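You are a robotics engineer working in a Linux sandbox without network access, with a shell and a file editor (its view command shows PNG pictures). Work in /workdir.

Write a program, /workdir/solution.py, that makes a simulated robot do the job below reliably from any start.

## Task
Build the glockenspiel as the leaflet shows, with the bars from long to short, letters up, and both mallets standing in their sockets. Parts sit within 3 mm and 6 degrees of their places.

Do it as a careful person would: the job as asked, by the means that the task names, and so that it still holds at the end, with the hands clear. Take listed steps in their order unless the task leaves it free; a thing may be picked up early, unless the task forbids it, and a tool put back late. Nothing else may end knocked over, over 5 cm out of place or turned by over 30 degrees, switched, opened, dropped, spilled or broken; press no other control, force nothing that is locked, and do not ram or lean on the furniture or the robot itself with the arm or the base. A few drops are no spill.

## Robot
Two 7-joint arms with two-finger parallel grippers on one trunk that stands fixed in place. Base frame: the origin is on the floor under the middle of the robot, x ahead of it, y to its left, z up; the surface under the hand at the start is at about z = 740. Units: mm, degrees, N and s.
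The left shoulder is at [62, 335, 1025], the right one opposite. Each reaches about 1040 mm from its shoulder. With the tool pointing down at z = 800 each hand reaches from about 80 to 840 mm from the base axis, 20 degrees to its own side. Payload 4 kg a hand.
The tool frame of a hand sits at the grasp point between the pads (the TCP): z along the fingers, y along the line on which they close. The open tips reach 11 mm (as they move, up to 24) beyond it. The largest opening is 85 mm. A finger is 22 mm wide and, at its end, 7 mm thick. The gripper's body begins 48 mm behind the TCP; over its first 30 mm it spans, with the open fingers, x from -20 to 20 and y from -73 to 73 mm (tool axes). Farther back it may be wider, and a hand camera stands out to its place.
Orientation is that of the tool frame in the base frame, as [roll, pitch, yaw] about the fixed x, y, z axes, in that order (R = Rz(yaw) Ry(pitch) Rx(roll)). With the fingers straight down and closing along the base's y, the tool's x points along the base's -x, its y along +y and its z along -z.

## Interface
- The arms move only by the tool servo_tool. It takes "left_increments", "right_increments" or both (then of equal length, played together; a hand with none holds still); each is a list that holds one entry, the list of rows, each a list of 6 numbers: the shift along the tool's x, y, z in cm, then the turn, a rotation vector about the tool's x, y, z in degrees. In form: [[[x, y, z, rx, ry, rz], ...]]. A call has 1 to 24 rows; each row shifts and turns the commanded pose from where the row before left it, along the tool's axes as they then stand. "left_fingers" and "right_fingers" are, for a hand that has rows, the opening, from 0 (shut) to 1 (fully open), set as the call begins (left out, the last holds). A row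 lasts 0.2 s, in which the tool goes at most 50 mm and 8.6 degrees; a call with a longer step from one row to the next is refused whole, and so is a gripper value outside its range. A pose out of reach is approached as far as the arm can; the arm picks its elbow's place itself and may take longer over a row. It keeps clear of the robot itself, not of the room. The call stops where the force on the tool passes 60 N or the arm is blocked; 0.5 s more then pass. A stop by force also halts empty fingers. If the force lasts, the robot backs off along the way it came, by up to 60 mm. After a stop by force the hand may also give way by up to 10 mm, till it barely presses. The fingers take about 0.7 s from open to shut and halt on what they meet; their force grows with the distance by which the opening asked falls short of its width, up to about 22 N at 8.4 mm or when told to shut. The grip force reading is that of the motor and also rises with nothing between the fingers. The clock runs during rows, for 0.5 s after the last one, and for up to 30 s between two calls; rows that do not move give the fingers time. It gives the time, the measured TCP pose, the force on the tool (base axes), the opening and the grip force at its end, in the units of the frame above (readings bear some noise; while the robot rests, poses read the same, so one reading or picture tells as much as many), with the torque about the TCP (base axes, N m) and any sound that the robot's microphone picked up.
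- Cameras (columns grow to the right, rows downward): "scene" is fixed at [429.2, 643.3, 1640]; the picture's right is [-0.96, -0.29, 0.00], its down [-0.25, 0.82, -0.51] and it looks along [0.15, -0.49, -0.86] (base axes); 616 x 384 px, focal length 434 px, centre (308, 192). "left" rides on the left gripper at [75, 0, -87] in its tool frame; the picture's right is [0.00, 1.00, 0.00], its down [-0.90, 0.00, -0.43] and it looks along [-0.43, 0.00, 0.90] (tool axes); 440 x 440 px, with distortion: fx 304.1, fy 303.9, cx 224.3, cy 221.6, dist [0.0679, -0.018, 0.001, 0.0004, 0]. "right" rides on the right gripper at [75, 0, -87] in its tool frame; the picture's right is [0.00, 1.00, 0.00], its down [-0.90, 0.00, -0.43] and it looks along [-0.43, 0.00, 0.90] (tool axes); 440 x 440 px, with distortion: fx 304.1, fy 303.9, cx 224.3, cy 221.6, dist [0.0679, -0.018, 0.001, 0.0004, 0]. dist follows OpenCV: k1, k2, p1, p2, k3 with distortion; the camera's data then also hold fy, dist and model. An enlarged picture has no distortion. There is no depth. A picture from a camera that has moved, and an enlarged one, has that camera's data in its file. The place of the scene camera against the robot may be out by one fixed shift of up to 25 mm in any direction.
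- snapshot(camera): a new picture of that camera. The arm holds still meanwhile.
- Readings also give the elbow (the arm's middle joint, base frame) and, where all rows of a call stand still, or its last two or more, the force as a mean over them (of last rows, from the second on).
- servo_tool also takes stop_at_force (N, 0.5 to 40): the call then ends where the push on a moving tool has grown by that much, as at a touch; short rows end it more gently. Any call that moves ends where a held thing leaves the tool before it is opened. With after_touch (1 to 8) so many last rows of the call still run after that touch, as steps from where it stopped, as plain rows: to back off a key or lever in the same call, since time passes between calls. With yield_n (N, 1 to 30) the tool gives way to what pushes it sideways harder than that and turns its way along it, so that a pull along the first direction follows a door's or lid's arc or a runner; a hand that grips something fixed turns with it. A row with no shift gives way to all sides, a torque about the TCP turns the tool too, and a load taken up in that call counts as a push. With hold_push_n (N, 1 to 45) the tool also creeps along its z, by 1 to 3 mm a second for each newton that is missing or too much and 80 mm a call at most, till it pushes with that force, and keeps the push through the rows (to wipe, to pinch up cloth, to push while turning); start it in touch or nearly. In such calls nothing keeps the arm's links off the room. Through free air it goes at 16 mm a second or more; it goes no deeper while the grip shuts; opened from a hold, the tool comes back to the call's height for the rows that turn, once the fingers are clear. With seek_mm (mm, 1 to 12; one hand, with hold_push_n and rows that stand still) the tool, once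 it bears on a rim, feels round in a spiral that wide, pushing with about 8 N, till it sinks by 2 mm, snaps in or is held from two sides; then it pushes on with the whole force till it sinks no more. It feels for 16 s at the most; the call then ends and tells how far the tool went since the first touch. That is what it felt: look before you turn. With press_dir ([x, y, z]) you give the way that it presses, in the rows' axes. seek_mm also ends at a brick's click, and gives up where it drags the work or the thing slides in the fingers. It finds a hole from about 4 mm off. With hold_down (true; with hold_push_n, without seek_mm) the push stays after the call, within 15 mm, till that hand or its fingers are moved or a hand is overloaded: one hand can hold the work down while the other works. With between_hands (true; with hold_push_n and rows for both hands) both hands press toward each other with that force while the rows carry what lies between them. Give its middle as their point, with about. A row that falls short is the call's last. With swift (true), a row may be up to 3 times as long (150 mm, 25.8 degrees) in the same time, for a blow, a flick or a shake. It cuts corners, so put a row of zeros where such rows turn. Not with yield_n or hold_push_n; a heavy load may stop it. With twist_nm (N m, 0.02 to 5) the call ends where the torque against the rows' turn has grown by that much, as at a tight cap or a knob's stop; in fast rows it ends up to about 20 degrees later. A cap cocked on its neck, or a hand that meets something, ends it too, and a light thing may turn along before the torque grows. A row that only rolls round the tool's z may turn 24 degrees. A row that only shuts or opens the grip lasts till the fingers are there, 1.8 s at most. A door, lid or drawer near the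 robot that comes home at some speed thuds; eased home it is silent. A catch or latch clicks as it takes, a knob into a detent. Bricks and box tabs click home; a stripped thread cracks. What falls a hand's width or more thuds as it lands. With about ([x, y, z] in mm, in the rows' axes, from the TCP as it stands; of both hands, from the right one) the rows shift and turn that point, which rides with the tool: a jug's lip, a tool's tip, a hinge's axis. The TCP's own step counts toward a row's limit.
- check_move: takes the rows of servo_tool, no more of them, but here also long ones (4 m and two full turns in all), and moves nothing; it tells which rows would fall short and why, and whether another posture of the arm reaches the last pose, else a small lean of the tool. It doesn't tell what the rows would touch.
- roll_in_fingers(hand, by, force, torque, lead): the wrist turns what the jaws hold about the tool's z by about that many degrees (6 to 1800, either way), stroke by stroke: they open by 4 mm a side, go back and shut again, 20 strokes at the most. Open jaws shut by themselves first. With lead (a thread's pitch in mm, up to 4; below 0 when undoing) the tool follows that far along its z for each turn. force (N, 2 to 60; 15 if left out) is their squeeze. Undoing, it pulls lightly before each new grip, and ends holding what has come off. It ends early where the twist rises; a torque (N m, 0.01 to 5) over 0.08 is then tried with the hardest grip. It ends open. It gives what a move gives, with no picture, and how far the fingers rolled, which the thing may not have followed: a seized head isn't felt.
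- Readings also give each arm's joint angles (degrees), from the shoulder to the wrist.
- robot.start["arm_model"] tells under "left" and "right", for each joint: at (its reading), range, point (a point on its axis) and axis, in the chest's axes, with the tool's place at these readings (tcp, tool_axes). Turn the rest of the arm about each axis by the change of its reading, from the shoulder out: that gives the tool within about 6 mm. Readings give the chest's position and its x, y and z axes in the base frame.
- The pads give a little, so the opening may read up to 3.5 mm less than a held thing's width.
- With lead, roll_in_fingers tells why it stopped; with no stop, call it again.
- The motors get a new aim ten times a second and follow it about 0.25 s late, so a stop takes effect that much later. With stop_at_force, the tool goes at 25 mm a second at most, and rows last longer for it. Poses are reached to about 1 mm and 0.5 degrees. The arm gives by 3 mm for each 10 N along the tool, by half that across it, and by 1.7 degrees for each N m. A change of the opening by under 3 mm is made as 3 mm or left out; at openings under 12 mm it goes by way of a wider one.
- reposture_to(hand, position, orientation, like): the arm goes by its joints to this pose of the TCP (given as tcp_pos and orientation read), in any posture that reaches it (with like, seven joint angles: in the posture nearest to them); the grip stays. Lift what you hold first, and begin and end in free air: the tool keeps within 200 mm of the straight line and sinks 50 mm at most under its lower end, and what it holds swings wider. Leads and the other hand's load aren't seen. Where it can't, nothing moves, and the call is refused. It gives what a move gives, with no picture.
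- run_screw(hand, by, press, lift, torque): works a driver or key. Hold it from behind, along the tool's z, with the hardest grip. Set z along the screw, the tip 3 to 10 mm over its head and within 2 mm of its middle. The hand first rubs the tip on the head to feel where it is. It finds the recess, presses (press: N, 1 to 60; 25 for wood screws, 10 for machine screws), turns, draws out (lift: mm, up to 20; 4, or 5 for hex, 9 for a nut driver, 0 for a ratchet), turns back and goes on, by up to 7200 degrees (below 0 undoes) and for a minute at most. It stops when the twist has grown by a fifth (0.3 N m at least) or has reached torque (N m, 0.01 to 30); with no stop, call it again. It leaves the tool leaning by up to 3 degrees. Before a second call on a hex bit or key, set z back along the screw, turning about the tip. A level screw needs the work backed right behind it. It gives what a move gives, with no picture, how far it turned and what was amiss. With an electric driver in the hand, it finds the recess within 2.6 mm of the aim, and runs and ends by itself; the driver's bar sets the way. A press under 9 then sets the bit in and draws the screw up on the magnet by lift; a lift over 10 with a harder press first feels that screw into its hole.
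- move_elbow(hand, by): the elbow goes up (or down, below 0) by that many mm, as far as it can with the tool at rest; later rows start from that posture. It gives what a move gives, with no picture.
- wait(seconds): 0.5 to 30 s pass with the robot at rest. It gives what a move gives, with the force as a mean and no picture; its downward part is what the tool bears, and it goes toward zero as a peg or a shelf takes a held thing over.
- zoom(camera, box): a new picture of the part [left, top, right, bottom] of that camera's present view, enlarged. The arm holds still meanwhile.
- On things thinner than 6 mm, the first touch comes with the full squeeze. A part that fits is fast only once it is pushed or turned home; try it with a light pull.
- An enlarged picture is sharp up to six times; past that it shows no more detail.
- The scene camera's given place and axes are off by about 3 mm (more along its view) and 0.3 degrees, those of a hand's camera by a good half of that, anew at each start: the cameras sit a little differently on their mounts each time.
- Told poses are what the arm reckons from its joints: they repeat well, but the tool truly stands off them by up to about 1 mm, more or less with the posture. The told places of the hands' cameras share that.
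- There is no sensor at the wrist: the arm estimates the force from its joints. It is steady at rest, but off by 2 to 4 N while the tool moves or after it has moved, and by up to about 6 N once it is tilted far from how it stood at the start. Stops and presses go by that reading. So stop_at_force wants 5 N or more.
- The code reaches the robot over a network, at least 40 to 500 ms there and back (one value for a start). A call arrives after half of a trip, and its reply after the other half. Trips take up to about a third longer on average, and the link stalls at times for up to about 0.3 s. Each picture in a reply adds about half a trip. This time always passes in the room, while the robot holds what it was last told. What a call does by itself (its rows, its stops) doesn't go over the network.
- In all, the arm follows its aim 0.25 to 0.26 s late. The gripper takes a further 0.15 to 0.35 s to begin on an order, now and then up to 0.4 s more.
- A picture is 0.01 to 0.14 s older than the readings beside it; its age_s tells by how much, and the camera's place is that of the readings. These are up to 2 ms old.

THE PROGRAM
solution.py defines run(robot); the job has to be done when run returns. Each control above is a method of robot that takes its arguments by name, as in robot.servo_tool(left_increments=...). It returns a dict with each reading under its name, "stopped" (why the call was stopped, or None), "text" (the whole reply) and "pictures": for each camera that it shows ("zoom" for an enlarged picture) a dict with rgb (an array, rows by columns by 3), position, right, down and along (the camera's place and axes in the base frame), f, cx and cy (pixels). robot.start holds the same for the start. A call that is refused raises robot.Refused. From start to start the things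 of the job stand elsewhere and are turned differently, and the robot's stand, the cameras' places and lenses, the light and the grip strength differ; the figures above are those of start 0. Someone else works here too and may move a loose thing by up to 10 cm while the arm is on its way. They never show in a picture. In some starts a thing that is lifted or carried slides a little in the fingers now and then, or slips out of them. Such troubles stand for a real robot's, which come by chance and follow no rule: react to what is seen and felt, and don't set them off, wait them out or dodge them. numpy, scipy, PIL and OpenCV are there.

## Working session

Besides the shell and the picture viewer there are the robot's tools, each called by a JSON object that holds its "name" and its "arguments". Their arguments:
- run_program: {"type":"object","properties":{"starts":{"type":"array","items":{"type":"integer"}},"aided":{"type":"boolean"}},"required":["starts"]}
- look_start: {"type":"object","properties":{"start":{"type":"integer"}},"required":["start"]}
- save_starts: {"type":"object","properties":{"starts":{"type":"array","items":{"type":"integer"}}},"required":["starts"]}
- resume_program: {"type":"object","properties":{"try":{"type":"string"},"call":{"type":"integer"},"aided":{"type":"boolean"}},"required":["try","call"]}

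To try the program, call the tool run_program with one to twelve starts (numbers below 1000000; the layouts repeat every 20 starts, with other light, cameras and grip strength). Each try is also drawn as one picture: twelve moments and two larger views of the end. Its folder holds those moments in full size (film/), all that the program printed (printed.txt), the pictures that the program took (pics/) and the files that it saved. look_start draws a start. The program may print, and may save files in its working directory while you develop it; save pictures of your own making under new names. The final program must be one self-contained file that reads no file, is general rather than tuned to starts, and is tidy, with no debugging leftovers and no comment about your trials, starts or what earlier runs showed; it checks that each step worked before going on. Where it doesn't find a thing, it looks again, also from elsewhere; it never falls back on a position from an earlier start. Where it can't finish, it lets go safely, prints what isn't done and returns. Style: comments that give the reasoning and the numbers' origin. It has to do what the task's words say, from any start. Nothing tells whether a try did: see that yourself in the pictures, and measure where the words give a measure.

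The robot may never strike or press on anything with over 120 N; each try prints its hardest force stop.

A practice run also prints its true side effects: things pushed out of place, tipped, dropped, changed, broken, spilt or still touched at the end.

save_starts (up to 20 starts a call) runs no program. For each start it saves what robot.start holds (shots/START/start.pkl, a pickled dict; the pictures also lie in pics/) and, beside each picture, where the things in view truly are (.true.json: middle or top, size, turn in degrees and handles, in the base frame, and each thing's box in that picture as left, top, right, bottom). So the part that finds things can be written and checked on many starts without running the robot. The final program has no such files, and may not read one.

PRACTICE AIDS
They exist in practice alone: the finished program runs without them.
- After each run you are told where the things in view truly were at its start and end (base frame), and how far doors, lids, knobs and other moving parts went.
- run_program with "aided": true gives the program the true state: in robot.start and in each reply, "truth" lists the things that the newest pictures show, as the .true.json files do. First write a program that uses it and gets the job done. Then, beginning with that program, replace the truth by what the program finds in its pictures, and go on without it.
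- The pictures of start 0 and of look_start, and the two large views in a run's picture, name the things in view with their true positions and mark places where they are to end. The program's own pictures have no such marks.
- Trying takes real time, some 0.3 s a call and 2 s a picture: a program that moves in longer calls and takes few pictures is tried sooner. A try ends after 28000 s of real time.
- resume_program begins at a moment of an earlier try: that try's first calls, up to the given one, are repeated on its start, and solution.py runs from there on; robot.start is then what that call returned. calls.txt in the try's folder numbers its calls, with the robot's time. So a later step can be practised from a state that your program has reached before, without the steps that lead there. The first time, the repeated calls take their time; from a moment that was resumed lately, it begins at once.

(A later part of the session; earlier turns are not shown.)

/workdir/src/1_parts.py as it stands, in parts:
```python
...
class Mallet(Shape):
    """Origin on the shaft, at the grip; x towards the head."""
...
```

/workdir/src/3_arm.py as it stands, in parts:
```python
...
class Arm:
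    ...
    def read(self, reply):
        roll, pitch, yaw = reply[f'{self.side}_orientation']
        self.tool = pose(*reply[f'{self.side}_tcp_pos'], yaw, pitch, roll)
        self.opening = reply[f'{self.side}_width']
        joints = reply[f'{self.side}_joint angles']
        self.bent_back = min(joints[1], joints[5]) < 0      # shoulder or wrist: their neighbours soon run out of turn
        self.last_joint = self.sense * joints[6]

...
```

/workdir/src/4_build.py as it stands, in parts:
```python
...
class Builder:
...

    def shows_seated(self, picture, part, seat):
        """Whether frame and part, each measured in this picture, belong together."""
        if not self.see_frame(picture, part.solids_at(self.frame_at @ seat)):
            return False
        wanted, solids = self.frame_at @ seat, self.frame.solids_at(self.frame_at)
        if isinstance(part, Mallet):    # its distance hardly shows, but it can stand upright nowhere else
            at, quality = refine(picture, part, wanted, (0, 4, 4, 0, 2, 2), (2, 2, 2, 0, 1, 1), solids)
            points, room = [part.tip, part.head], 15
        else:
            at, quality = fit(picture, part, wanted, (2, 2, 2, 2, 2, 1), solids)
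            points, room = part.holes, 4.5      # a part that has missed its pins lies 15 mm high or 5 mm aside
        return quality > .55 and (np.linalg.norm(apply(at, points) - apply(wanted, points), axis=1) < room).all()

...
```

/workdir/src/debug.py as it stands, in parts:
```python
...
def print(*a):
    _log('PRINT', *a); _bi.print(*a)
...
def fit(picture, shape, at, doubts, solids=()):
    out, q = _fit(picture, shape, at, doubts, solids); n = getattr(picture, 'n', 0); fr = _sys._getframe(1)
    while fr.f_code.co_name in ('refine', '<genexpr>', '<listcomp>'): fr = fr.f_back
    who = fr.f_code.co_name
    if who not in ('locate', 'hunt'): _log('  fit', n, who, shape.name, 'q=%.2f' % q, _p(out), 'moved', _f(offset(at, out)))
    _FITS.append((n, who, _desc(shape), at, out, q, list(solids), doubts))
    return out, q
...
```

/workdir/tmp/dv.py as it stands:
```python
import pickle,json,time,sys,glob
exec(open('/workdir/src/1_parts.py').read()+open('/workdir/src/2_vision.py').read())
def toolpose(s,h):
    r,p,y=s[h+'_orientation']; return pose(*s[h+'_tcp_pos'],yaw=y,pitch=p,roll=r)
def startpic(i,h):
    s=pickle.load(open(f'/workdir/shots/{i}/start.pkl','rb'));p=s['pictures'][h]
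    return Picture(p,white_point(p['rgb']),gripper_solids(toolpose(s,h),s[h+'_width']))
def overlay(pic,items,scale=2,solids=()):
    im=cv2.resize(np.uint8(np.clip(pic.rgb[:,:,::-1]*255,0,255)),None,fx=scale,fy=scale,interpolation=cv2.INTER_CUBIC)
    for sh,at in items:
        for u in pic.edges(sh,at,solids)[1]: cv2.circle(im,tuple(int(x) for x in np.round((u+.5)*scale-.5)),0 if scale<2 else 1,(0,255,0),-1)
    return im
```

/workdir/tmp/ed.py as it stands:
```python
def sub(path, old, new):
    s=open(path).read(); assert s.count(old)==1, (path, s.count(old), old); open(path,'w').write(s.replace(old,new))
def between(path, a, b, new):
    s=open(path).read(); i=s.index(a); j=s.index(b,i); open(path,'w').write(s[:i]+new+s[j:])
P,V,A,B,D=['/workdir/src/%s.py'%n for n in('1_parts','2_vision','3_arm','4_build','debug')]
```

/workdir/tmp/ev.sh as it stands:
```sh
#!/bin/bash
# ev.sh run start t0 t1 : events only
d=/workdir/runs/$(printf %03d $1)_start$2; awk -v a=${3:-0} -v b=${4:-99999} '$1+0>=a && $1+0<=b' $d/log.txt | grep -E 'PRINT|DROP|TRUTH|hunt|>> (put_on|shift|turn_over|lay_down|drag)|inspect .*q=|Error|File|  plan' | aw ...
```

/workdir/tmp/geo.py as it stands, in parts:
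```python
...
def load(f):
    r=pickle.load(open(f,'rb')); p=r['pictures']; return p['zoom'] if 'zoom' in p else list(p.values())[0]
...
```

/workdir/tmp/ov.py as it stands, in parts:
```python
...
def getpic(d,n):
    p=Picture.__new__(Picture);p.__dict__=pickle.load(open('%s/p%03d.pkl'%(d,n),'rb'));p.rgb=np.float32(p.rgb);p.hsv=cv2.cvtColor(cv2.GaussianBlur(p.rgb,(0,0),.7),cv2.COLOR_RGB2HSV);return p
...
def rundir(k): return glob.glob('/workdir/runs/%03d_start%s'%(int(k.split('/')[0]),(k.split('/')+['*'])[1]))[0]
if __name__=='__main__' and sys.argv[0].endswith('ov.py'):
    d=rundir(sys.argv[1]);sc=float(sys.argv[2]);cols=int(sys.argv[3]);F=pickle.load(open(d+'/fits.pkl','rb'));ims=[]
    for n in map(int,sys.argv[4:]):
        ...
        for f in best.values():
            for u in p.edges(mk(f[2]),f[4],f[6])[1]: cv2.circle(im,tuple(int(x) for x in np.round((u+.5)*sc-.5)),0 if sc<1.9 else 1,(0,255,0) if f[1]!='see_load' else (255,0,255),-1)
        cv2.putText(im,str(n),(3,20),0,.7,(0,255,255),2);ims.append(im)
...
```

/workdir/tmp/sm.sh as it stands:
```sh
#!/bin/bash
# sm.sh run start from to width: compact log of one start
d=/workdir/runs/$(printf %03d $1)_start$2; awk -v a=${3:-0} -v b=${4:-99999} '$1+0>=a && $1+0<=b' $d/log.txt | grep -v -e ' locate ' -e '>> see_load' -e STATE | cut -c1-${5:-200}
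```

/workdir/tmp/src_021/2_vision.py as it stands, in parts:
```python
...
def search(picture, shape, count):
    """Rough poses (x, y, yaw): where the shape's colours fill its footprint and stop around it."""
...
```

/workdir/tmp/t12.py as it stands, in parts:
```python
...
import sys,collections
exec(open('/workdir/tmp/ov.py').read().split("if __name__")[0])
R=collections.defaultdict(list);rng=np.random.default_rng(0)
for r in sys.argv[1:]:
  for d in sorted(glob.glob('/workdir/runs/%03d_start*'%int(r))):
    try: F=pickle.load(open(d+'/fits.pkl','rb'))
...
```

{"name": "run_program", "arguments": {"starts": [20,21,22,23,24,25,26,27]}}

```text
start 20: the program ran to its end; ended at 1227 s after 627 calls; force stops 0; side effects: none; picture: runs/023_start20/film.png
truly, at the start (base frame, mm): glockenspiel frame middle [611.0, 57.0, 763.0], turned -40.0 degrees; pin rail middle [600.0, -219.0, 768.0], turned -7.0 degrees; pin rail middle [594.0, -269.0, 768.0], turned -7.0 degrees; long red chime bar middle [686.0, 371.0, 756.0], turned -92.0 degrees; long orange chime bar middle [522.0, 376.0, 756.0], turned -92.0 degrees; long yellow chime bar middle [525.0, -157.0, 756.0], turned -97.0 degrees; long green chime bar middle [519.0, 277.0, 756.0], turned -92.0 degrees; teal chime bar middle [689.0, 471.0, 756.0], turned -92.0 degrees; blue chime bar middle [525.0, 476.0, 756.0], turned -92.0 degrees; purple chime bar middle [683.0, 271.0, 756.0], turned -92.0 degrees; short red chime bar middle [520.0, 326.0, 756.0], turned -92.0 degrees; short orange chime bar middle [687.0, 421.0, 756.0], turned -92.0 degrees; short yellow chime bar middle [523.0, 426.0, 756.0], turned -92.0 degrees; short green chime bar middle [684.0, 321.0, 756.0], turned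 -92.0 degrees; wooden mallet middle [586.0, -321.0, 757.0], turned -97.0 degrees; wooden mallet middle [580.0, -366.0, 757.0], turned -97.0 degrees
truly, at the end (base frame, mm): glockenspiel frame middle [612.0, 56.0, 763.0], turned -40.0 degrees; pin rail middle [616.0, 61.0, 784.0], turned 137.0 degrees; pin rail middle [578.0, 16.0, 784.0], turned 143.0 degrees; long red chime bar middle [504.0, 118.0, 786.0], turned -40.0 degrees; long orange chime bar middle [522.0, 102.0, 786.0], turned -40.0 degrees; long yellow chime bar middle [540.0, 86.0, 786.0], turned -40.0 degrees; long green chime bar middle [559.0, 69.0, 786.0], turned -40.0 degrees; teal chime bar middle [579.0, 54.0, 786.0], turned -40.0 degrees; blue chime bar middle [597.0, 38.0, 786.0], turned -40.0 degrees; purple chime bar middle [616.0, 22.0, 786.0], turned -40.0 degrees; short red chime bar middle [634.0, 7.0, 786.0], turned -40.0 degrees; short orange chime bar middle [653.0, -9.0, 786.0], turned -40.0 degrees; short yellow chime bar middle [672.0, -25.0, 786.0], turned -40.0 degrees; short green chime bar middle [691.0, -40.0, 786.0], turned -41.0 degrees; wooden mallet middle [468.0, -20.0, 746.0], turned -150.0 degrees; wooden mallet middle [580.0, -366.0, 757.0], turned -97.0 degrees
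the mallet no longer lies where it was seen
the mallet no longer lies where it was seen
the mallet no longer lies where it was seen
the mallet no longer lies where it was seen
something is in the way of the fingers at the mallet
the mallet no longer lies where it was seen
the mallet no longer lies where it was seen
the mallet no longer lies where it was seen
the mallet no longer lies where it was seen
Not put on: mallet, mallet

start 21: the program ran to its end; ended at 659 s after 392 calls; force stops 0; side effects: none; picture: runs/023_start21/film.png
truly, at the start (base frame, mm): glockenspiel frame middle [556.0, -57.0, 763.0], turned -24.0 degrees; pin rail middle [555.0, -318.0, 768.0], turned 0.0 degrees; pin rail middle [555.0, -368.0, 768.0], turned 0.0 degrees; long red chime bar middle [642.0, 269.0, 756.0], turned -88.0 degrees; long orange chime bar middle [478.0, 262.0, 756.0], turned -88.0 degrees; long yellow chime bar middle [473.0, -265.0, 756.0], turned -90.0 degrees; long green chime bar middle [482.0, 162.0, 756.0], turned -88.0 degrees; teal chime bar middle [638.0, 369.0, 756.0], turned -88.0 degrees; blue chime bar middle [474.0, 362.0, 756.0], turned -88.0 degrees; purple chime bar middle [646.0, 169.0, 756.0], turned -88.0 degrees; short red chime bar middle [480.0, 212.0, 756.0], turned -88.0 degrees; short orange chime bar middle [640.0, 319.0, 756.0], turned -88.0 degrees; short yellow chime bar middle [476.0, 312.0, 756.0], turned -88.0 degrees; short green chime bar middle [644.0, 219.0, 756.0], turned -88.0 degrees; wooden mallet middle [552.0, -421.0, 757.0], turned -90.0 degrees; wooden mallet middle [552.0, -466.0, 757.0], turned -90.0 degrees
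truly, at the end (base frame, mm): glockenspiel frame middle [556.0, -57.0, 763.0], turned -23.0 degrees; pin rail middle [536.0, -105.0, 784.0], turned -20.0 degrees; pin rail middle [559.0, -52.0, 784.0], turned -27.0 degrees; long red chime bar middle [435.0, -30.0, 786.0], turned -23.0 degrees; long orange chime bar middle [458.0, -39.0, 786.0], turned -23.0 degrees; long yellow chime bar middle [480.0, -48.0, 786.0], turned -23.0 degrees; long green chime bar middle [503.0, -58.0, 786.0], turned -24.0 degrees; teal chime bar middle [525.0, -68.0, 786.0], turned -23.0 degrees; blue chime bar middle [548.0, -78.0, 786.0], turned -24.0 degrees; purple chime bar middle [570.0, -87.0, 786.0], turned -23.0 degrees; short red chime bar middle [592.0, -98.0, 786.0], turned -23.0 degrees; short orange chime bar middle [615.0, -108.0, 786.0], turned -23.0 degrees; short yellow chime bar middle [638.0, -118.0, 786.0], turned -24.0 degrees; short green chime bar middle [660.0, -127.0, 786.0], turned -24.0 degrees; wooden mallet middle [698.0, -57.0, 834.0], turned -132.0 degrees; wooden mallet middle [656.0, -39.0, 834.0], turned -132.0 degrees
the 125 mm orange bar slipped out of the fingers
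The glockenspiel is built.

start 22: the program ran to its end; ended at 624 s after 357 calls; force stops 0; side effects: none; picture: runs/023_start22/film.png
truly, at the start (base frame, mm): glockenspiel frame middle [544.0, 2.0, 763.0], turned 103.0 degrees; pin rail middle [513.0, -277.0, 768.0], turned 8.0 degrees; pin rail middle [544.0, -319.0, 768.0], turned 2.0 degrees; long red chime bar middle [637.0, 315.0, 756.0], turned -90.0 degrees; long orange chime bar middle [473.0, 315.0, 756.0], turned -90.0 degrees; long yellow chime bar middle [458.0, -219.0, 756.0], turned -88.0 degrees; long green chime bar middle [473.0, 215.0, 756.0], turned -90.0 degrees; teal chime bar middle [637.0, 415.0, 756.0], turned -90.0 degrees; blue chime bar middle [473.0, 415.0, 756.0], turned -90.0 degrees; purple chime bar middle [637.0, 215.0, 756.0], turned -90.0 degrees; short red chime bar middle [473.0, 265.0, 756.0], turned -90.0 degrees; short orange chime bar middle [637.0, 365.0, 756.0], turned -90.0 degrees; short yellow chime bar middle [473.0, 365.0, 756.0], turned -90.0 degrees; short green chime bar middle [637.0, 265.0, 756.0], turned -90.0 degrees; wooden mallet middle [544.0, -371.0, 757.0], turned -88.0 degrees; wooden mallet middle [545.0, -416.0, 757.0], turned -88.0 degrees
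truly, at the end (base frame, mm): glockenspiel frame middle [543.0, 4.0, 763.0], turned 103.0 degrees; pin rail middle [537.0, 2.0, 784.0], turned 100.0 degrees; pin rail middle [593.0, 15.0, 784.0], turned 106.0 degrees; long red chime bar middle [592.0, -110.0, 786.0], turned 103.0 degrees; long orange chime bar middle [587.0, -87.0, 786.0], turned 103.0 degrees; long yellow chime bar middle [582.0, -63.0, 786.0], turned 103.0 degrees; long green chime bar middle [576.0, -39.0, 786.0], turned 102.0 degrees; teal chime bar middle [570.0, -16.0, 786.0], turned 103.0 degrees; blue chime bar middle [566.0, 8.0, 786.0], turned 103.0 degrees; purple chime bar middle [560.0, 33.0, 786.0], turned 103.0 degrees; short red chime bar middle [554.0, 57.0, 786.0], turned 103.0 degrees; short orange chime bar middle [549.0, 80.0, 786.0], turned 103.0 degrees; short yellow chime bar middle [544.0, 104.0, 786.0], turned 103.0 degrees; short green chime bar middle [537.0, 128.0, 786.0], turned 103.0 degrees; wooden mallet middle [462.0, 117.0, 834.0], turned 40.0 degrees; wooden mallet middle [471.0, 74.0, 834.0], turned 40.0 degrees
truly, parts that move: closet door slides from 0 (shut) to 880 (open) mm: 880 at the start, 880 to 880 on the way, 880 at the end
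The glockenspiel is built.

start 23: the program ran to its end; ended at 847 s after 464 calls; force stops 0; side effects: none; picture: runs/023_start23/film.png
truly, at the start (base frame, mm): glockenspiel frame middle [555.0, 53.0, 763.0], turned 90.0 degrees; pin rail middle [505.0, -218.0, 768.0], turned 0.0 degrees; pin rail middle [505.0, -268.0, 768.0], turned 0.0 degrees; long red chime bar middle [587.0, 362.0, 756.0], turned -91.0 degrees; long orange chime bar middle [423.0, 364.0, 756.0], turned -91.0 degrees; long yellow chime bar middle [423.0, -165.0, 756.0], turned -90.0 degrees; long green chime bar middle [422.0, 264.0, 756.0], turned -91.0 degrees; teal chime bar middle [589.0, 462.0, 756.0], turned -91.0 degrees; blue chime bar middle [425.0, 464.0, 756.0], turned -91.0 degrees; purple chime bar middle [586.0, 262.0, 756.0], turned -91.0 degrees; short red chime bar middle [423.0, 314.0, 756.0], turned -91.0 degrees; short orange chime bar middle [588.0, 412.0, 756.0], turned -91.0 degrees; short yellow chime bar middle [424.0, 414.0, 756.0], turned -91.0 degrees; short green chime bar middle [587.0, 312.0, 756.0], turned -91.0 degrees; wooden mallet middle [502.0, -321.0, 757.0], turned -90.0 degrees; wooden mallet middle [502.0, -366.0, 757.0], turned -90.0 degrees
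truly, at the end (base frame, mm): glockenspiel frame middle [557.0, 53.0, 763.0], turned 90.0 degrees; pin rail middle [551.0, 53.0, 784.0], turned -94.0 degrees; pin rail middle [609.0, 52.0, 784.0], turned -87.0 degrees; long red chime bar middle [579.0, -69.0, 786.0], turned 89.0 degrees; long orange chime bar middle [579.0, -46.0, 786.0], turned 89.0 degrees; long yellow chime bar middle [579.0, -21.0, 786.0], turned 89.0 degrees; long green chime bar middle [579.0, 3.0, 786.0], turned 89.0 degrees; teal chime bar middle [580.0, 28.0, 786.0], turned 90.0 degrees; blue chime bar middle [580.0, 53.0, 786.0], turned 89.0 degrees; purple chime bar middle [579.0, 77.0, 786.0], turned 89.0 degrees; short red chime bar middle [580.0, 102.0, 786.0], turned 90.0 degrees; short orange chime bar middle [579.0, 126.0, 786.0], turned 90.0 degrees; short yellow chime bar middle [580.0, 150.0, 786.0], turned 90.0 degrees; short green chime bar middle [581.0, 175.0, 786.0], turned 89.0 degrees; wooden mallet middle [504.0, 137.0, 834.0], turned 61.0 degrees; wooden mallet middle [504.0, 181.0, 834.0], turned 40.0 degrees
the pin rail slipped out of the fingers
the 95 mm red bar slipped out of the fingers
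the mallet slipped out of the fingers
The glockenspiel is built.

start 24: the program ran to its end; ended at 644 s after 370 calls; force stops 0; side effects: none; picture: runs/023_start24/film.png
truly, at the start (base frame, mm): glockenspiel frame middle [607.0, -65.0, 763.0], turned 4.0 degrees; pin rail middle [647.0, -274.0, 768.0], turned 5.0 degrees; pin rail middle [606.0, -359.0, 768.0], turned -7.0 degrees; long red chime bar middle [670.0, 265.0, 756.0], turned -92.0 degrees; long orange chime bar middle [506.0, 271.0, 756.0], turned -92.0 degrees; long yellow chime bar middle [537.0, -247.0, 756.0], turned -97.0 degrees; long green chime bar middle [503.0, 171.0, 756.0], turned -92.0 degrees; teal chime bar middle [674.0, 365.0, 756.0], turned -92.0 degrees; blue chime bar middle [510.0, 371.0, 756.0], turned -92.0 degrees; purple chime bar middle [667.0, 165.0, 756.0], turned -92.0 degrees; short red chime bar middle [505.0, 221.0, 756.0], turned -92.0 degrees; short orange chime bar middle [672.0, 315.0, 756.0], turned -92.0 degrees; short yellow chime bar middle [508.0, 321.0, 756.0], turned -92.0 degrees; short green chime bar middle [669.0, 215.0, 756.0], turned -92.0 degrees; wooden mallet middle [598.0, -411.0, 757.0], turned -97.0 degrees; wooden mallet middle [592.0, -455.0, 757.0], turned -97.0 degrees
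truly, at the end (base frame, mm): glockenspiel frame middle [607.0, -65.0, 763.0], turned 3.0 degrees; pin rail middle [607.0, -59.0, 784.0], turned 0.0 degrees; pin rail middle [610.0, -117.0, 784.0], turned 7.0 degrees; long red chime bar middle [487.0, -95.0, 786.0], turned 4.0 degrees; long orange chime bar middle [511.0, -94.0, 786.0], turned 4.0 degrees; long yellow chime bar middle [535.0, -92.0, 786.0], turned 4.0 degrees; long green chime bar middle [560.0, -91.0, 786.0], turned 3.0 degrees; teal chime bar middle [584.0, -90.0, 786.0], turned 3.0 degrees; blue chime bar middle [609.0, -88.0, 786.0], turned 3.0 degrees; purple chime bar middle [632.0, -86.0, 786.0], turned 4.0 degrees; short red chime bar middle [658.0, -85.0, 786.0], turned 4.0 degrees; short orange chime bar middle [682.0, -84.0, 786.0], turned 3.0 degrees; short yellow chime bar middle [706.0, -82.0, 786.0], turned 4.0 degrees; short green chime bar middle [731.0, -81.0, 786.0], turned 3.0 degrees; wooden mallet middle [733.0, -4.0, 834.0], turned -105.0 degrees; wooden mallet middle [687.0, -3.0, 834.0], turned -120.0 degrees
The glockenspiel is built.

start 25: the program ran to its end; ended at 649 s after 368 calls; force stops 0; side effects: none; picture: runs/023_start25/film.png
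truly, at the start (base frame, mm): glockenspiel frame middle [503.0, 58.0, 763.0], turned 55.0 degrees; pin rail middle [501.0, -211.0, 768.0], turned -2.0 degrees; pin rail middle [499.0, -261.0, 768.0], turned -2.0 degrees; long red chime bar middle [588.0, 372.0, 756.0], turned -91.0 degrees; long orange chime bar middle [424.0, 376.0, 756.0], turned -91.0 degrees; long yellow chime bar middle [422.0, -154.0, 756.0], turned -92.0 degrees; long green chime bar middle [422.0, 276.0, 756.0], turned -91.0 degrees; teal chime bar middle [590.0, 472.0, 756.0], turned -91.0 degrees; blue chime bar middle [426.0, 476.0, 756.0], turned -91.0 degrees; purple chime bar middle [586.0, 272.0, 756.0], turned -91.0 degrees; short red chime bar middle [423.0, 326.0, 756.0], turned -91.0 degrees; short orange chime bar middle [589.0, 422.0, 756.0], turned -91.0 degrees; short yellow chime bar middle [425.0, 426.0, 756.0], turned -91.0 degrees; short green chime bar middle [587.0, 322.0, 756.0], turned -91.0 degrees; wooden mallet middle [494.0, -313.0, 757.0], turned -93.0 degrees; wooden mallet middle [492.0, -358.0, 757.0], turned -93.0 degrees
truly, at the end (base frame, mm): glockenspiel frame middle [504.0, 58.0, 763.0], turned 54.0 degrees; pin rail middle [547.0, 28.0, 784.0], turned 58.0 degrees; pin rail middle [499.0, 62.0, 784.0], turned 51.0 degrees; long red chime bar middle [451.0, -54.0, 786.0], turned 54.0 degrees; long orange chime bar middle [465.0, -34.0, 786.0], turned 55.0 degrees; long yellow chime bar middle [480.0, -15.0, 786.0], turned 54.0 degrees; long green chime bar middle [494.0, 6.0, 786.0], turned 54.0 degrees; teal chime bar middle [509.0, 24.0, 786.0], turned 55.0 degrees; blue chime bar middle [523.0, 46.0, 786.0], turned 54.0 degrees; purple chime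 bar middle [538.0, 65.0, 786.0], turned 54.0 degrees; short red chime bar middle [552.0, 85.0, 786.0], turned 54.0 degrees; short orange chime bar middle [566.0, 104.0, 786.0], turned 55.0 degrees; short yellow chime bar middle [580.0, 125.0, 786.0], turned 54.0 degrees; short green chime bar middle [594.0, 144.0, 786.0], turned 54.0 degrees; wooden mallet middle [533.0, 196.0, 834.0], turned 36.0 degrees; wooden mallet middle [508.0, 161.0, 834.0], turned 35.0 degrees
The glockenspiel is built.

start 26: the program ran to its end; ended at 654 s after 383 calls; force stops 0; side effects: none; picture: runs/023_start26/film.png
truly, at the start (base frame, mm): glockenspiel frame middle [494.0, 103.0, 763.0], turned 14.0 degrees; pin rail middle [507.0, -204.0, 768.0], turned -3.0 degrees; pin rail middle [504.0, -254.0, 768.0], turned -3.0 degrees; long red chime bar middle [574.0, 370.0, 756.0], turned -89.0 degrees; long orange chime bar middle [410.0, 367.0, 756.0], turned -89.0 degrees; long yellow chime bar middle [428.0, -147.0, 756.0], turned -93.0 degrees; long green chime bar middle [412.0, 267.0, 756.0], turned -89.0 degrees; teal chime bar middle [573.0, 470.0, 756.0], turned -89.0 degrees; blue chime bar middle [409.0, 467.0, 756.0], turned -89.0 degrees; purple chime bar middle [575.0, 270.0, 756.0], turned -89.0 degrees; short red chime bar middle [411.0, 317.0, 756.0], turned -89.0 degrees; short orange chime bar middle [573.0, 420.0, 756.0], turned -89.0 degrees; short yellow chime bar middle [409.0, 417.0, 756.0], turned -89.0 degrees; short green chime bar middle [575.0, 320.0, 756.0], turned -89.0 degrees; wooden mallet middle [498.0, -306.0, 757.0], turned -93.0 degrees; wooden mallet middle [495.0, -351.0, 757.0], turned -93.0 degrees
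truly, at the end (base frame, mm): glockenspiel frame middle [493.0, 105.0, 763.0], turned 13.0 degrees; pin rail middle [505.0, 55.0, 784.0], turned -163.0 degrees; pin rail middle [492.0, 111.0, 784.0], turned 10.0 degrees; long red chime bar middle [379.0, 55.0, 786.0], turned 13.0 degrees; long orange chime bar middle [402.0, 60.0, 786.0], turned 14.0 degrees; long yellow chime bar middle [427.0, 66.0, 786.0], turned 13.0 degrees; long green chime bar middle [451.0, 72.0, 786.0], turned 13.0 degrees; teal chime bar middle [474.0, 77.0, 786.0], turned 13.0 degrees; blue chime bar middle [499.0, 83.0, 786.0], turned 13.0 degrees; purple chime bar middle [522.0, 88.0, 786.0], turned 14.0 degrees; short red chime bar middle [545.0, 94.0, 786.0], turned 13.0 degrees; short orange chime bar middle [569.0, 99.0, 786.0], turned 13.0 degrees; short yellow chime bar middle [593.0, 106.0, 786.0], turned 13.0 degrees; short green chime bar middle [618.0, 112.0, 786.0], turned 14.0 degrees; wooden mallet middle [607.0, 189.0, 834.0], turned -97.0 degrees; wooden mallet middle [563.0, 181.0, 834.0], turned -96.0 degrees
the pin rail slipped out of the fingers
The glockenspiel is built.

start 27: the program ran to its end; ended at 678 s after 356 calls; force stops 0; side effects: none; picture: runs/023_start27/film.png
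truly, at the start (base frame, mm): glockenspiel frame middle [504.0, -47.0, 763.0], turned -36.0 degrees; pin rail middle [469.0, -328.0, 768.0], turned -7.0 degrees; pin rail middle [498.0, -373.0, 768.0], turned -8.0 degrees; long red chime bar middle [598.0, 271.0, 756.0], turned -90.0 degrees; long orange chime bar middle [434.0, 271.0, 756.0], turned -90.0 degrees; long yellow chime bar middle [430.0, -260.0, 756.0], turned -98.0 degrees; long green chime bar middle [434.0, 171.0, 756.0], turned -90.0 degrees; teal chime bar middle [597.0, 371.0, 756.0], turned -90.0 degrees; blue chime bar middle [433.0, 371.0, 756.0], turned -90.0 degrees; purple chime bar middle [598.0, 171.0, 756.0], turned -90.0 degrees; short red chime bar middle [434.0, 221.0, 756.0], turned -90.0 degrees; short orange chime bar middle [598.0, 321.0, 756.0], turned -90.0 degrees; short yellow chime bar middle [434.0, 321.0, 756.0], turned -90.0 degrees; short green chime bar middle [598.0, 221.0, 756.0], turned -90.0 degrees; wooden mallet middle [488.0, -424.0, 757.0], turned -98.0 degrees; wooden mallet middle [483.0, -469.0, 757.0], turned -98.0 degrees
truly, at the end (base frame, mm): glockenspiel frame middle [504.0, -48.0, 763.0], turned -36.0 degrees; pin rail middle [475.0, -90.0, 784.0], turned 148.0 degrees; pin rail middle [508.0, -43.0, 784.0], turned 141.0 degrees; long red chime bar middle [392.0, 6.0, 786.0], turned -35.0 degrees; long orange chime bar middle [411.0, -9.0, 786.0], turned -35.0 degrees; long yellow chime bar middle [431.0, -24.0, 786.0], turned -35.0 degrees; long green chime bar middle [451.0, -37.0, 786.0], turned -36.0 degrees; teal chime bar middle [471.0, -52.0, 786.0], turned -35.0 degrees; blue chime bar middle [491.0, -67.0, 786.0], turned -36.0 degrees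; purple chime bar middle [511.0, -81.0, 786.0], turned -35.0 degrees; short red chime bar middle [530.0, -95.0, 786.0], turned -35.0 degrees; short orange chime bar middle [551.0, -110.0, 786.0], turned -35.0 degrees; short yellow chime bar middle [571.0, -124.0, 786.0], turned -35.0 degrees; short green chime bar middle [591.0, -138.0, 786.0], turned -36.0 degrees; wooden mallet middle [605.0, -54.0, 834.0], turned 21.0 degrees; wooden mallet middle [643.0, -79.0, 834.0], turned 21.0 degrees
The glockenspiel is built.
```

```bash
cd /workdir; tmp/ev.sh 23 20 560 1230 200 | grep -v -e '  plan' -e ' plan ' | head -70
```

```text
 563 >> put_on 85 mm yellow bar 
 569 fit 82 inspect 85 mm yellow bar q=0.98 [524.1 426.8 754.0|0.0 -0.0 -1.9]
 595 >> put_on 80 mm green bar 
 599 fit 87 inspect 80 mm green bar q=0.95 [684.4 321.3 754.3|0.0 -0.0 -1.9]
 627 >> put_on mallet 
 627 >> shift mallet 
 648 fit 94 inspect mallet q=0.97 [599.2 -322.5 760.2|-0.1 1.4 -7.0]
 656 >> lay_down right 
 673 hunt [95, 96] mallet 0.86 [473.8 -28.1 744.1|0.0 0.0 -60.3]
 684 fit 97 inspect mallet q=0.58 [475.0 -29.4 742.8|-0.0 -2.2 -59.9]
 684 PRINT the mallet no longer lies where it was seen
 696 hunt [99, 100] mallet 0.83 [473.8 -28.3 745.3|0.0 0.0 -60.3]
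 696 >> shift mallet 
 710 fit 103 inspect mallet q=0.65 [476.4 -29.6 746.4|0.0 1.0 -60.6]
 719 >> lay_down right 
 735 hunt [104, 105] mallet 0.64 [563.3 -73.4 744.7|0.0 0.0 -45.1]
 744 fit 106 inspect mallet q=0.65 [564.6 -74.0 741.8|-0.0 -2.2 -44.5]
 744 PRINT the mallet no longer lies where it was seen
 756 hunt [108, 109] mallet 0.59 [563.6 -73.2 746.3|0.0 0.0 -44.9]
 756 >> shift mallet 
 769 fit 112 inspect mallet q=0.62 [564.3 -74.4 746.4|0.0 0.6 -44.1]
 778 >> lay_down right 
 794 hunt [113, 114] mallet 0.60 [445.0 -28.5 745.5|0.0 0.0 -75.3]
 804 fit 115 inspect mallet q=0.69 [446.6 -29.5 742.5|0.0 -2.2 -75.4]
 804 PRINT the mallet no longer lies where it was seen
 816 hunt [117, 118] mallet 0.60 [445.2 -28.1 746.1|0.0 0.0 -75.1]
 816 >> shift mallet 
 831 fit 121 inspect mallet q=0.65 [446.6 -30.0 746.5|-0.0 0.9 -75.5]
 840 >> lay_down right 
 856 hunt [122, 123] mallet 0.75 [503.5 -43.6 744.5|0.0 0.0 -60.1]
 866 fit 124 inspect mallet q=0.66 [505.6 -44.2 742.4|0.0 -2.2 -60.4]
 866 PRINT the mallet no longer lies where it was seen
 878 hunt [126, 127] mallet 0.76 [503.2 -43.4 744.4|0.0 0.0 -60.2]
 878 >> shift mallet 
 897 fit 130 inspect mallet q=0.65 [504.3 -44.2 740.7|-0.1 -2.5 -59.8]
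 902 PRINT something is in the way of the fingers at the mallet
 914 hunt [132, 133] mallet 0.75 [503.7 -43.6 744.2|0.0 0.0 -60.6]
 914 >> shift mallet 
 928 fit 136 inspect mallet q=0.69 [505.1 -43.4 741.1|-0.2 -2.2 -60.4]
 937 >> lay_down left 
 954 hunt [137, 138] mallet 0.67 [638.6 149.8 743.7|0.0 0.0 -30.4]
 964 fit 139 inspect mallet q=0.57 [640.7 149.5 743.5|-0.0 -2.2 -30.0]
 964 PRINT the mallet no longer lies where it was seen
 975 hunt [141, 142] mallet 0.66 [638.6 150.5 744.8|0.0 0.0 -29.9]
 975 >> shift mallet 
 989 fit 145 inspect mallet q=0.58 [639.5 150.2 742.4|-0.0 -2.4 -30.1]
 998 >> lay_down left 
 1015 hunt [146, 147] mallet 0.53 [445.6 -29.0 743.7|0.0 0.0 -75.0]
 1026 hunt [148, 149] mallet 0.57 [446.7 -30.8 746.3|0.0 0.0 -74.9]
 1034 fit 150 inspect mallet q=0.64 [446.6 -30.6 741.8|0.0 -2.2 -75.2]
 1034 PRINT the mallet no longer lies where it was seen
 1046 hunt [152, 153] mallet 0.60 [445.3 -29.9 743.3|0.0 0.0 -75.0]
 1046 >> shift mallet 
 1060 fit 156 inspect mallet q=0.62 [446.8 -30.6 744.6|-0.4 1.1 -75.1]
 1070 >> lay_down left 
 1085 hunt [157, 158] mallet 0.77 [504.1 -45.2 743.5|0.0 0.0 -60.4]
 1099 fit 159 inspect mallet q=0.68 [506.5 -45.8 741.8|-0.0 -2.2 -60.2]
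 1099 PRINT the mallet no longer lies where it was seen
 1111 hunt [161, 162] mallet 0.60 [504.4 -44.8 744.2|0.0 0.0 -60.2]
 1111 >> shift mallet 
 1131 fit 165 inspect mallet q=0.66 [505.9 -44.4 740.9|-0.1 -2.6 -60.2]
 1140 >> lay_down left 
 1157 hunt [166, 167] mallet 0.60 [639.5 149.8 744.7|0.0 0.0 -30.7]
 1166 fit 168 inspect mallet q=0.59 [640.5 149.6 743.1|-0.0 -2.2 -30.2]
 1166 PRINT the mallet no longer lies where it was seen
 1178 hunt [170, 171] mallet 0.46 [639.4 149.8 744.4|0.0 0.0 -30.0]
 1190 hunt [172, 173] mallet 0.60 [642.3 149.7 742.8|0.0 0.0 -30.0]
 1190 >> shift mallet 
 1203 fit 176 inspect mallet q=0.62 [640.5 150.3 743.7|0.3 0.6 -30.7]
 1212 >> lay_down left 
```

```bash
cd /workdir && python3 tmp/gb.py 23/20 1.3 3 94:inspect 97:inspect 115:inspect
```

```text
94 inspect old 0.97 new 0.97 [ 0.01 -0.    0.05 -0.01  0.01 -0.  ]
97 inspect old 0.58 new 0.57 [ 0.02 -0.01  0.12  0.    0.    0.  ]
115 inspect old 0.69 new 0.69 [ 0.01 -0.   -0.05  0.    0.    0.  ]
```

View /workdir/tmp/a.png

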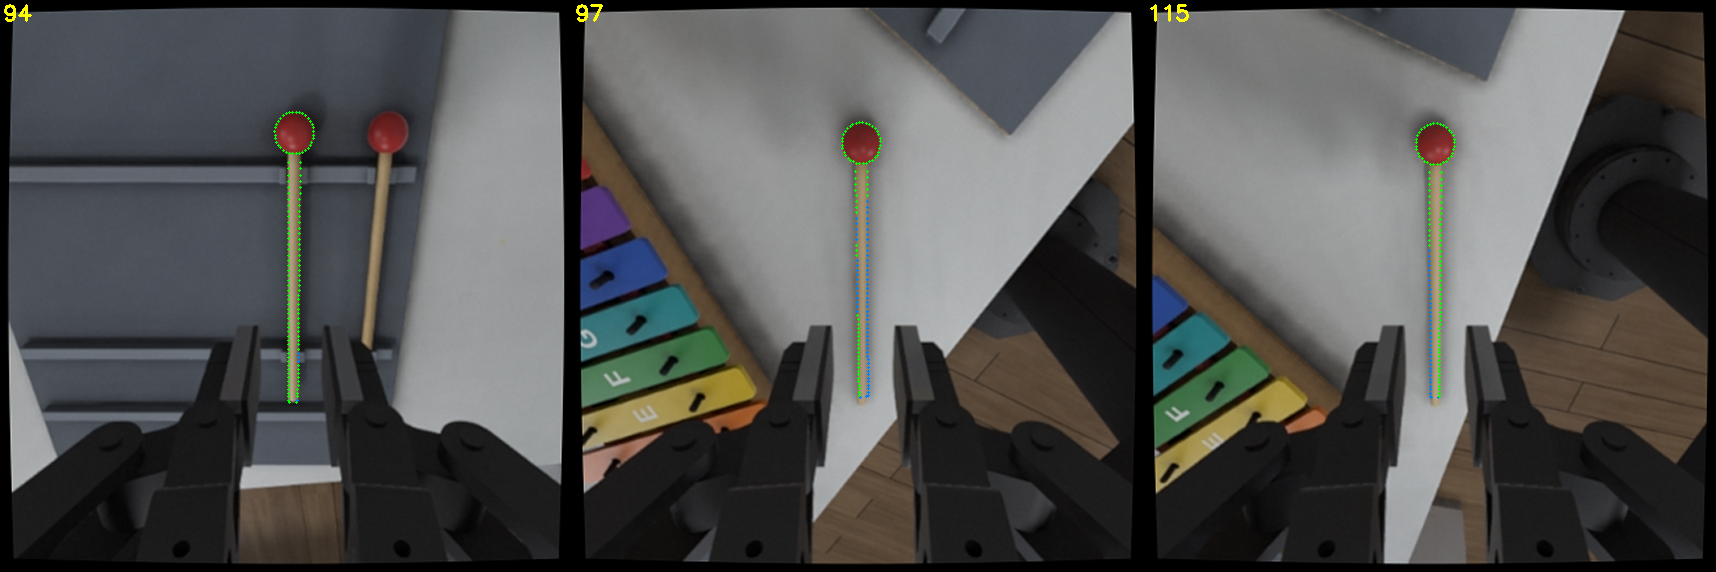

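```bash
cd /workdir && tmp/sm.sh 23 20 627 660 170 | head -24; cat > tmp/t14.py <<'EOF'
import sys,collections
exec(open('/workdir/tmp/ov.py').read().split("if __name__")[0])
data=[]
for r in (18,19,20,21,23):
  for d in sorted(glob.glob('/workdir/runs/%03d_start*'%int(r))):
    try: F=pickle.load(open(d+'/fits.pkl','rb'))
    except Exception: continue
    best={}
    for f in F:
        if f[2][0]=='Mallet' and f[0] and f[1] in('inspect','see_load','shows_seated','locate','hunt') and f[5]>.45 and f[5]>best.get((f[0],f[1]),[0]*6)[5]: best[f[0],f[1]]=f
    for (n,w),f in best.items():
        if w in('inspect','hunt','locate'): w+='_table' if f[4][2,3]<751 else '_ribs'
        data.append((w,getpic(d,n),f,d.split('/')[-1].replace('_start','/').lstrip('0')+':%d'%n))
c0=contrast
for lum in (1,.6,.4,.25,.1):
    def contrast(fall,mix):
        grey=fall.mean(-1,keepdims=True)
        return np.where(mix.any(-1),(fall*mix).sum(-1),(.7 if lum==1 else 1)*np.linalg.norm(fall-(1-lum)*grey,axis=-1))
    R=collections.defaultdict(list)
    for w,p,f,tag in data:
        at,q=fit(p,Mallet(),f[4],f[7],f[6]);R[w].append(q)
    print(lum,' | '.join('%s %d: %.2f %.2f %.2f'%(w,len(v),*np.percentile(v,[0,10,50])) for w,v in sorted(R.items())))
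EOF
python3 tmp/t14.py
```

```text
  627 servo 341 move l 1 [668.6 -63.0 853.9|172.9 -10.6 51.1] lag [0.77 0.38 0.73 0.05 -0.16 -0.13] w 60.0 F [0.3, -1.1, -1.8] q [40, 62, 10, 38, 1, 71, -86] ey 93  
  627 look 91 left [668.6 -63.0 853.9|172.9 -10.6 51.1] 60.0
  627 >> shows_seated  80 mm green bar 
  627   fit 91 see_frame frame q=0.80 [597.0 38.6 739.2|0.0 0.0 -39.9] moved [-0.10 0.06 -0.78 0.00 0.00 -0.24]
  627   fit 91 shows_seated 80 mm green bar q=0.93 [691.4 -40.1 784.2|0.4 -1.5 49.3] moved [0.23 -0.43 0.59 0.39 -1.51 -0.77]
  627 << shows_seated True
  627 << seated True
  627 << put_on True
  627 >> put_on mallet 
  627 >> find  
  627 >> shift mallet   
  627 >> plan mallet   
  627    plan None None
  627 >> free_spots mallet
  627 >> survey  
  639 servo 343 move l 10 [557.2 0.4 1046.3|179.9 -0.1 -0.2] lag [0.70 -0.40 -0.68 -0.10 0.10 0.20] w 85.2 F [0.9, -0.7, -0.7] q [31, 42, -4, 44, 3, 93, -34] ey 185  
  639 look 92 left [557.2 0.4 1046.3|179.9 -0.1 -0.2] 85.2
  639 >> survey  
  641 servo 345 move l 4 [602.8 -0.5 1035.6|-179.8 -14.7 -0.1] lag [0.16 0.50 0.21 0.17 -0.30 0.10] w 85.2 F [-0.5, -0.7, -2.5] q [34, 37, -1, 56, 10, 74, -37] ey 188  
  641 look 93 left [602.8 -0.5 1035.6|-179.8 -14.7 -0.1] 85.2
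  641    plan spots 16 [475.0 -30.0 746.9|0.0 -2.2 -60.0]
  641 >> plan mallet   
  641    plan right [0.0 0.0 14.6|180.0 0.0 0.0]
  641 >> inspect right mallet  
1 hunt_ribs 83: 0.44 0.49 0.79 | hunt_table 122: 0.42 0.47 0.59 | inspect_ribs 47: 0.65 0.95 0.97 | inspect_table 32: 0.50 0.58 0.65 | locate_ribs 59: 0.47 0.48 0.94 | locate_table 15: 0.46 0.48 0.59 | see_load 103: 0.60 0.65 0.85 | shows_seated 35: 0.62 0.79 0.91
0.6 hunt_ribs 83: 0.39 0.48 0.83 | hunt_table 122: 0.42 0.49 0.65 | inspect_ribs 47: 0.65 0.96 0.98 | inspect_table 32: 0.51 0.58 0.77 | locate_ribs 59: 0.41 0.49 0.96 | locate_table 15: 0.40 0.45 0.63 | see_load 103: 0.61 0.66 0.84 | shows_seated 35: 0.62 0.84 0.94
0.4 hunt_ribs 83: 0.25 0.46 0.91 | hunt_table 122: 0.38 0.46 0.77 | inspect_ribs 47: 0.65 0.97 0.98 | inspect_table 32: 0.64 0.74 0.93 | locate_ribs 59: 0.31 0.47 0.96 | locate_table 15: 0.40 0.43 0.56 | see_load 103: 0.62 0.67 0.83 | shows_seated 35: 0.62 0.87 0.94
0.25 hunt_ribs 83: 0.12 0.45 0.94 | hunt_table 122: 0.25 0.44 0.84 | inspect_ribs 47: 0.65 0.98 0.98 | inspect_table 32: 0.64 0.96 0.99 | locate_ribs 59: 0.28 0.42 0.97 | locate_table 15: 0.33 0.33 0.50 | see_load 103: 0.61 0.64 0.81 | shows_seated 35: 0.62 0.87 0.95
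0.1 hunt_ribs 83: 0.00 0.41 0.96 | hunt_table 122: 0.00 0.59 0.91 | inspect_ribs 47: 0.58 0.98 0.98 | inspect_table 32: 0.68 0.91 0.98 | locate_ribs 59: 0.18 0.32 1.00 | locate_table 15: 0.27 0.46 0.66 | see_load 103: 0.52 0.68 0.82 | shows_seated 35: 0.62 0.82 0.97
```

```bash
cd /workdir && cat > tmp/e1.py <<'EOF'
exec(open('/workdir/tmp/ed.py').read())
between(V, "def contrast(fall, mix):", "def search(", '''def contrast(fall, mix):
    """Strength of an edge from the fall of red, green and blue across it.  A change of grey alone may be a shadow."""
    return np.where(mix.any(-1), (fall * mix).sum(-1), np.linalg.norm(fall - .7 * fall.mean(-1, keepdims=True), axis=-1))


''')
EOF
python3 tmp/e1.py; grep "fit 94" runs/023_start20/log.txt; cat > tmp/t15.py <<'EOF'
import sys,collections
exec(open('/workdir/tmp/ov.py').read().split("if __name__")[0])
d=rundir('23/20');F=pickle.load(open(d+'/fits.pkl','rb'))
for f in F:
    if f[2][0]=='Mallet' and f[1]=='locate' and f[5]>.4: print(f[0],np.round(f[3][:3,3],1),np.round(f[4][:3,3],1),'%.2f'%f[5])
EOF
python3 tmp/t15.py; grep -E "look [0-9] " runs/023_start20/log.txt | head; cat tmp/t1.py
```

```text
  648   fit 94 inspect mallet q=0.97 [599.2 -322.5 760.2|-0.1 1.4 -7.0] moved [0.13 -0.07 -1.98 -0.07 1.42 0.06]
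51 [ 592.5 -367.5  757. ] [ 593.8 -365.8  761.1] 0.63
51 [ 591.5 -369.6  746.9] [ 591.7 -368.8  746. ] 0.60
51 [ 591.4 -366.3  752.9] [ 592.6 -367.5  752.4] 0.60
51 [ 597.5 -322.5  757. ] [ 599.2 -321.3  762.2] 0.97
   21 look 1 left [521.3 38.4 1035.9|180.0 -15.0 0.0] 85.2
   28 look 2 right [522.6 40.8 1035.9|179.9 -15.0 0.0] 85.2
   58 look 3 right [630.1 -227.2 929.9|-179.8 0.1 -6.7] 27.2
   66 look 4 right [601.3 -219.5 825.4|-179.9 0.1 -7.1] 14.0
   71 look 5 right [560.9 74.5 905.5|180.0 0.8 137.2] 14.0
   88 look 6 right [614.4 61.8 807.2|-179.9 0.6 136.9] 14.0
   92 look 7 right [614.2 61.8 796.4|-179.9 0.3 137.0] 14.0
   96 look 8 right [558.9 73.6 906.7|-180.0 0.8 137.0] 60.0
  127 look 9 right [479.8 0.1 1045.7|-179.8 -0.1 0.1] 84.8
exec(open('/workdir/tmp/dv.py').read())
for i in map(int,sys.argv[1:]):
    T=json.load(open(f'shots/{i}/pics/000_scene.true.json'))['things'];t0=time.time();out=[]
    for h in('left','right'):
        pic=startpic(i,h)
        for sh in ([Bar(k) for k in range(11) if k!=2] if h=='left' else [Frame(),Rail(),FallenRail(),Mallet(),Bar(2)]):
            res=locate(pic,sh)
            tt=[t for t in T if (t['size'][1]==sh.length if isinstance(sh,Bar) else sh.name.split()[-1] in t['name'])]
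            c={Bar:(0,0,2),Rail:(0,0,14.5),Frame:(0,22.6,23),Mallet:(-12.8,0,0),FallenRail:(0,8.5,7)}[type(sh)]
            s=type(sh).__name__[:2]+str(getattr(sh,'index',''))+':'
            for q,at in res:
                e=min((apply(at,c)-t['centre'] for t in tt),key=np.linalg.norm)
                s+=' %.2f/%.0f'%(q,np.linalg.norm(e))
                if isinstance(sh,Bar): s+='+-0'[[1,-1,0].index(letter_side(pic,sh,at)*np.sign(at[0,0]))]
            out.append(s)
    print(i,'%.0fs'%(time.time()-t0),' | '.join(out),flush=True)
```

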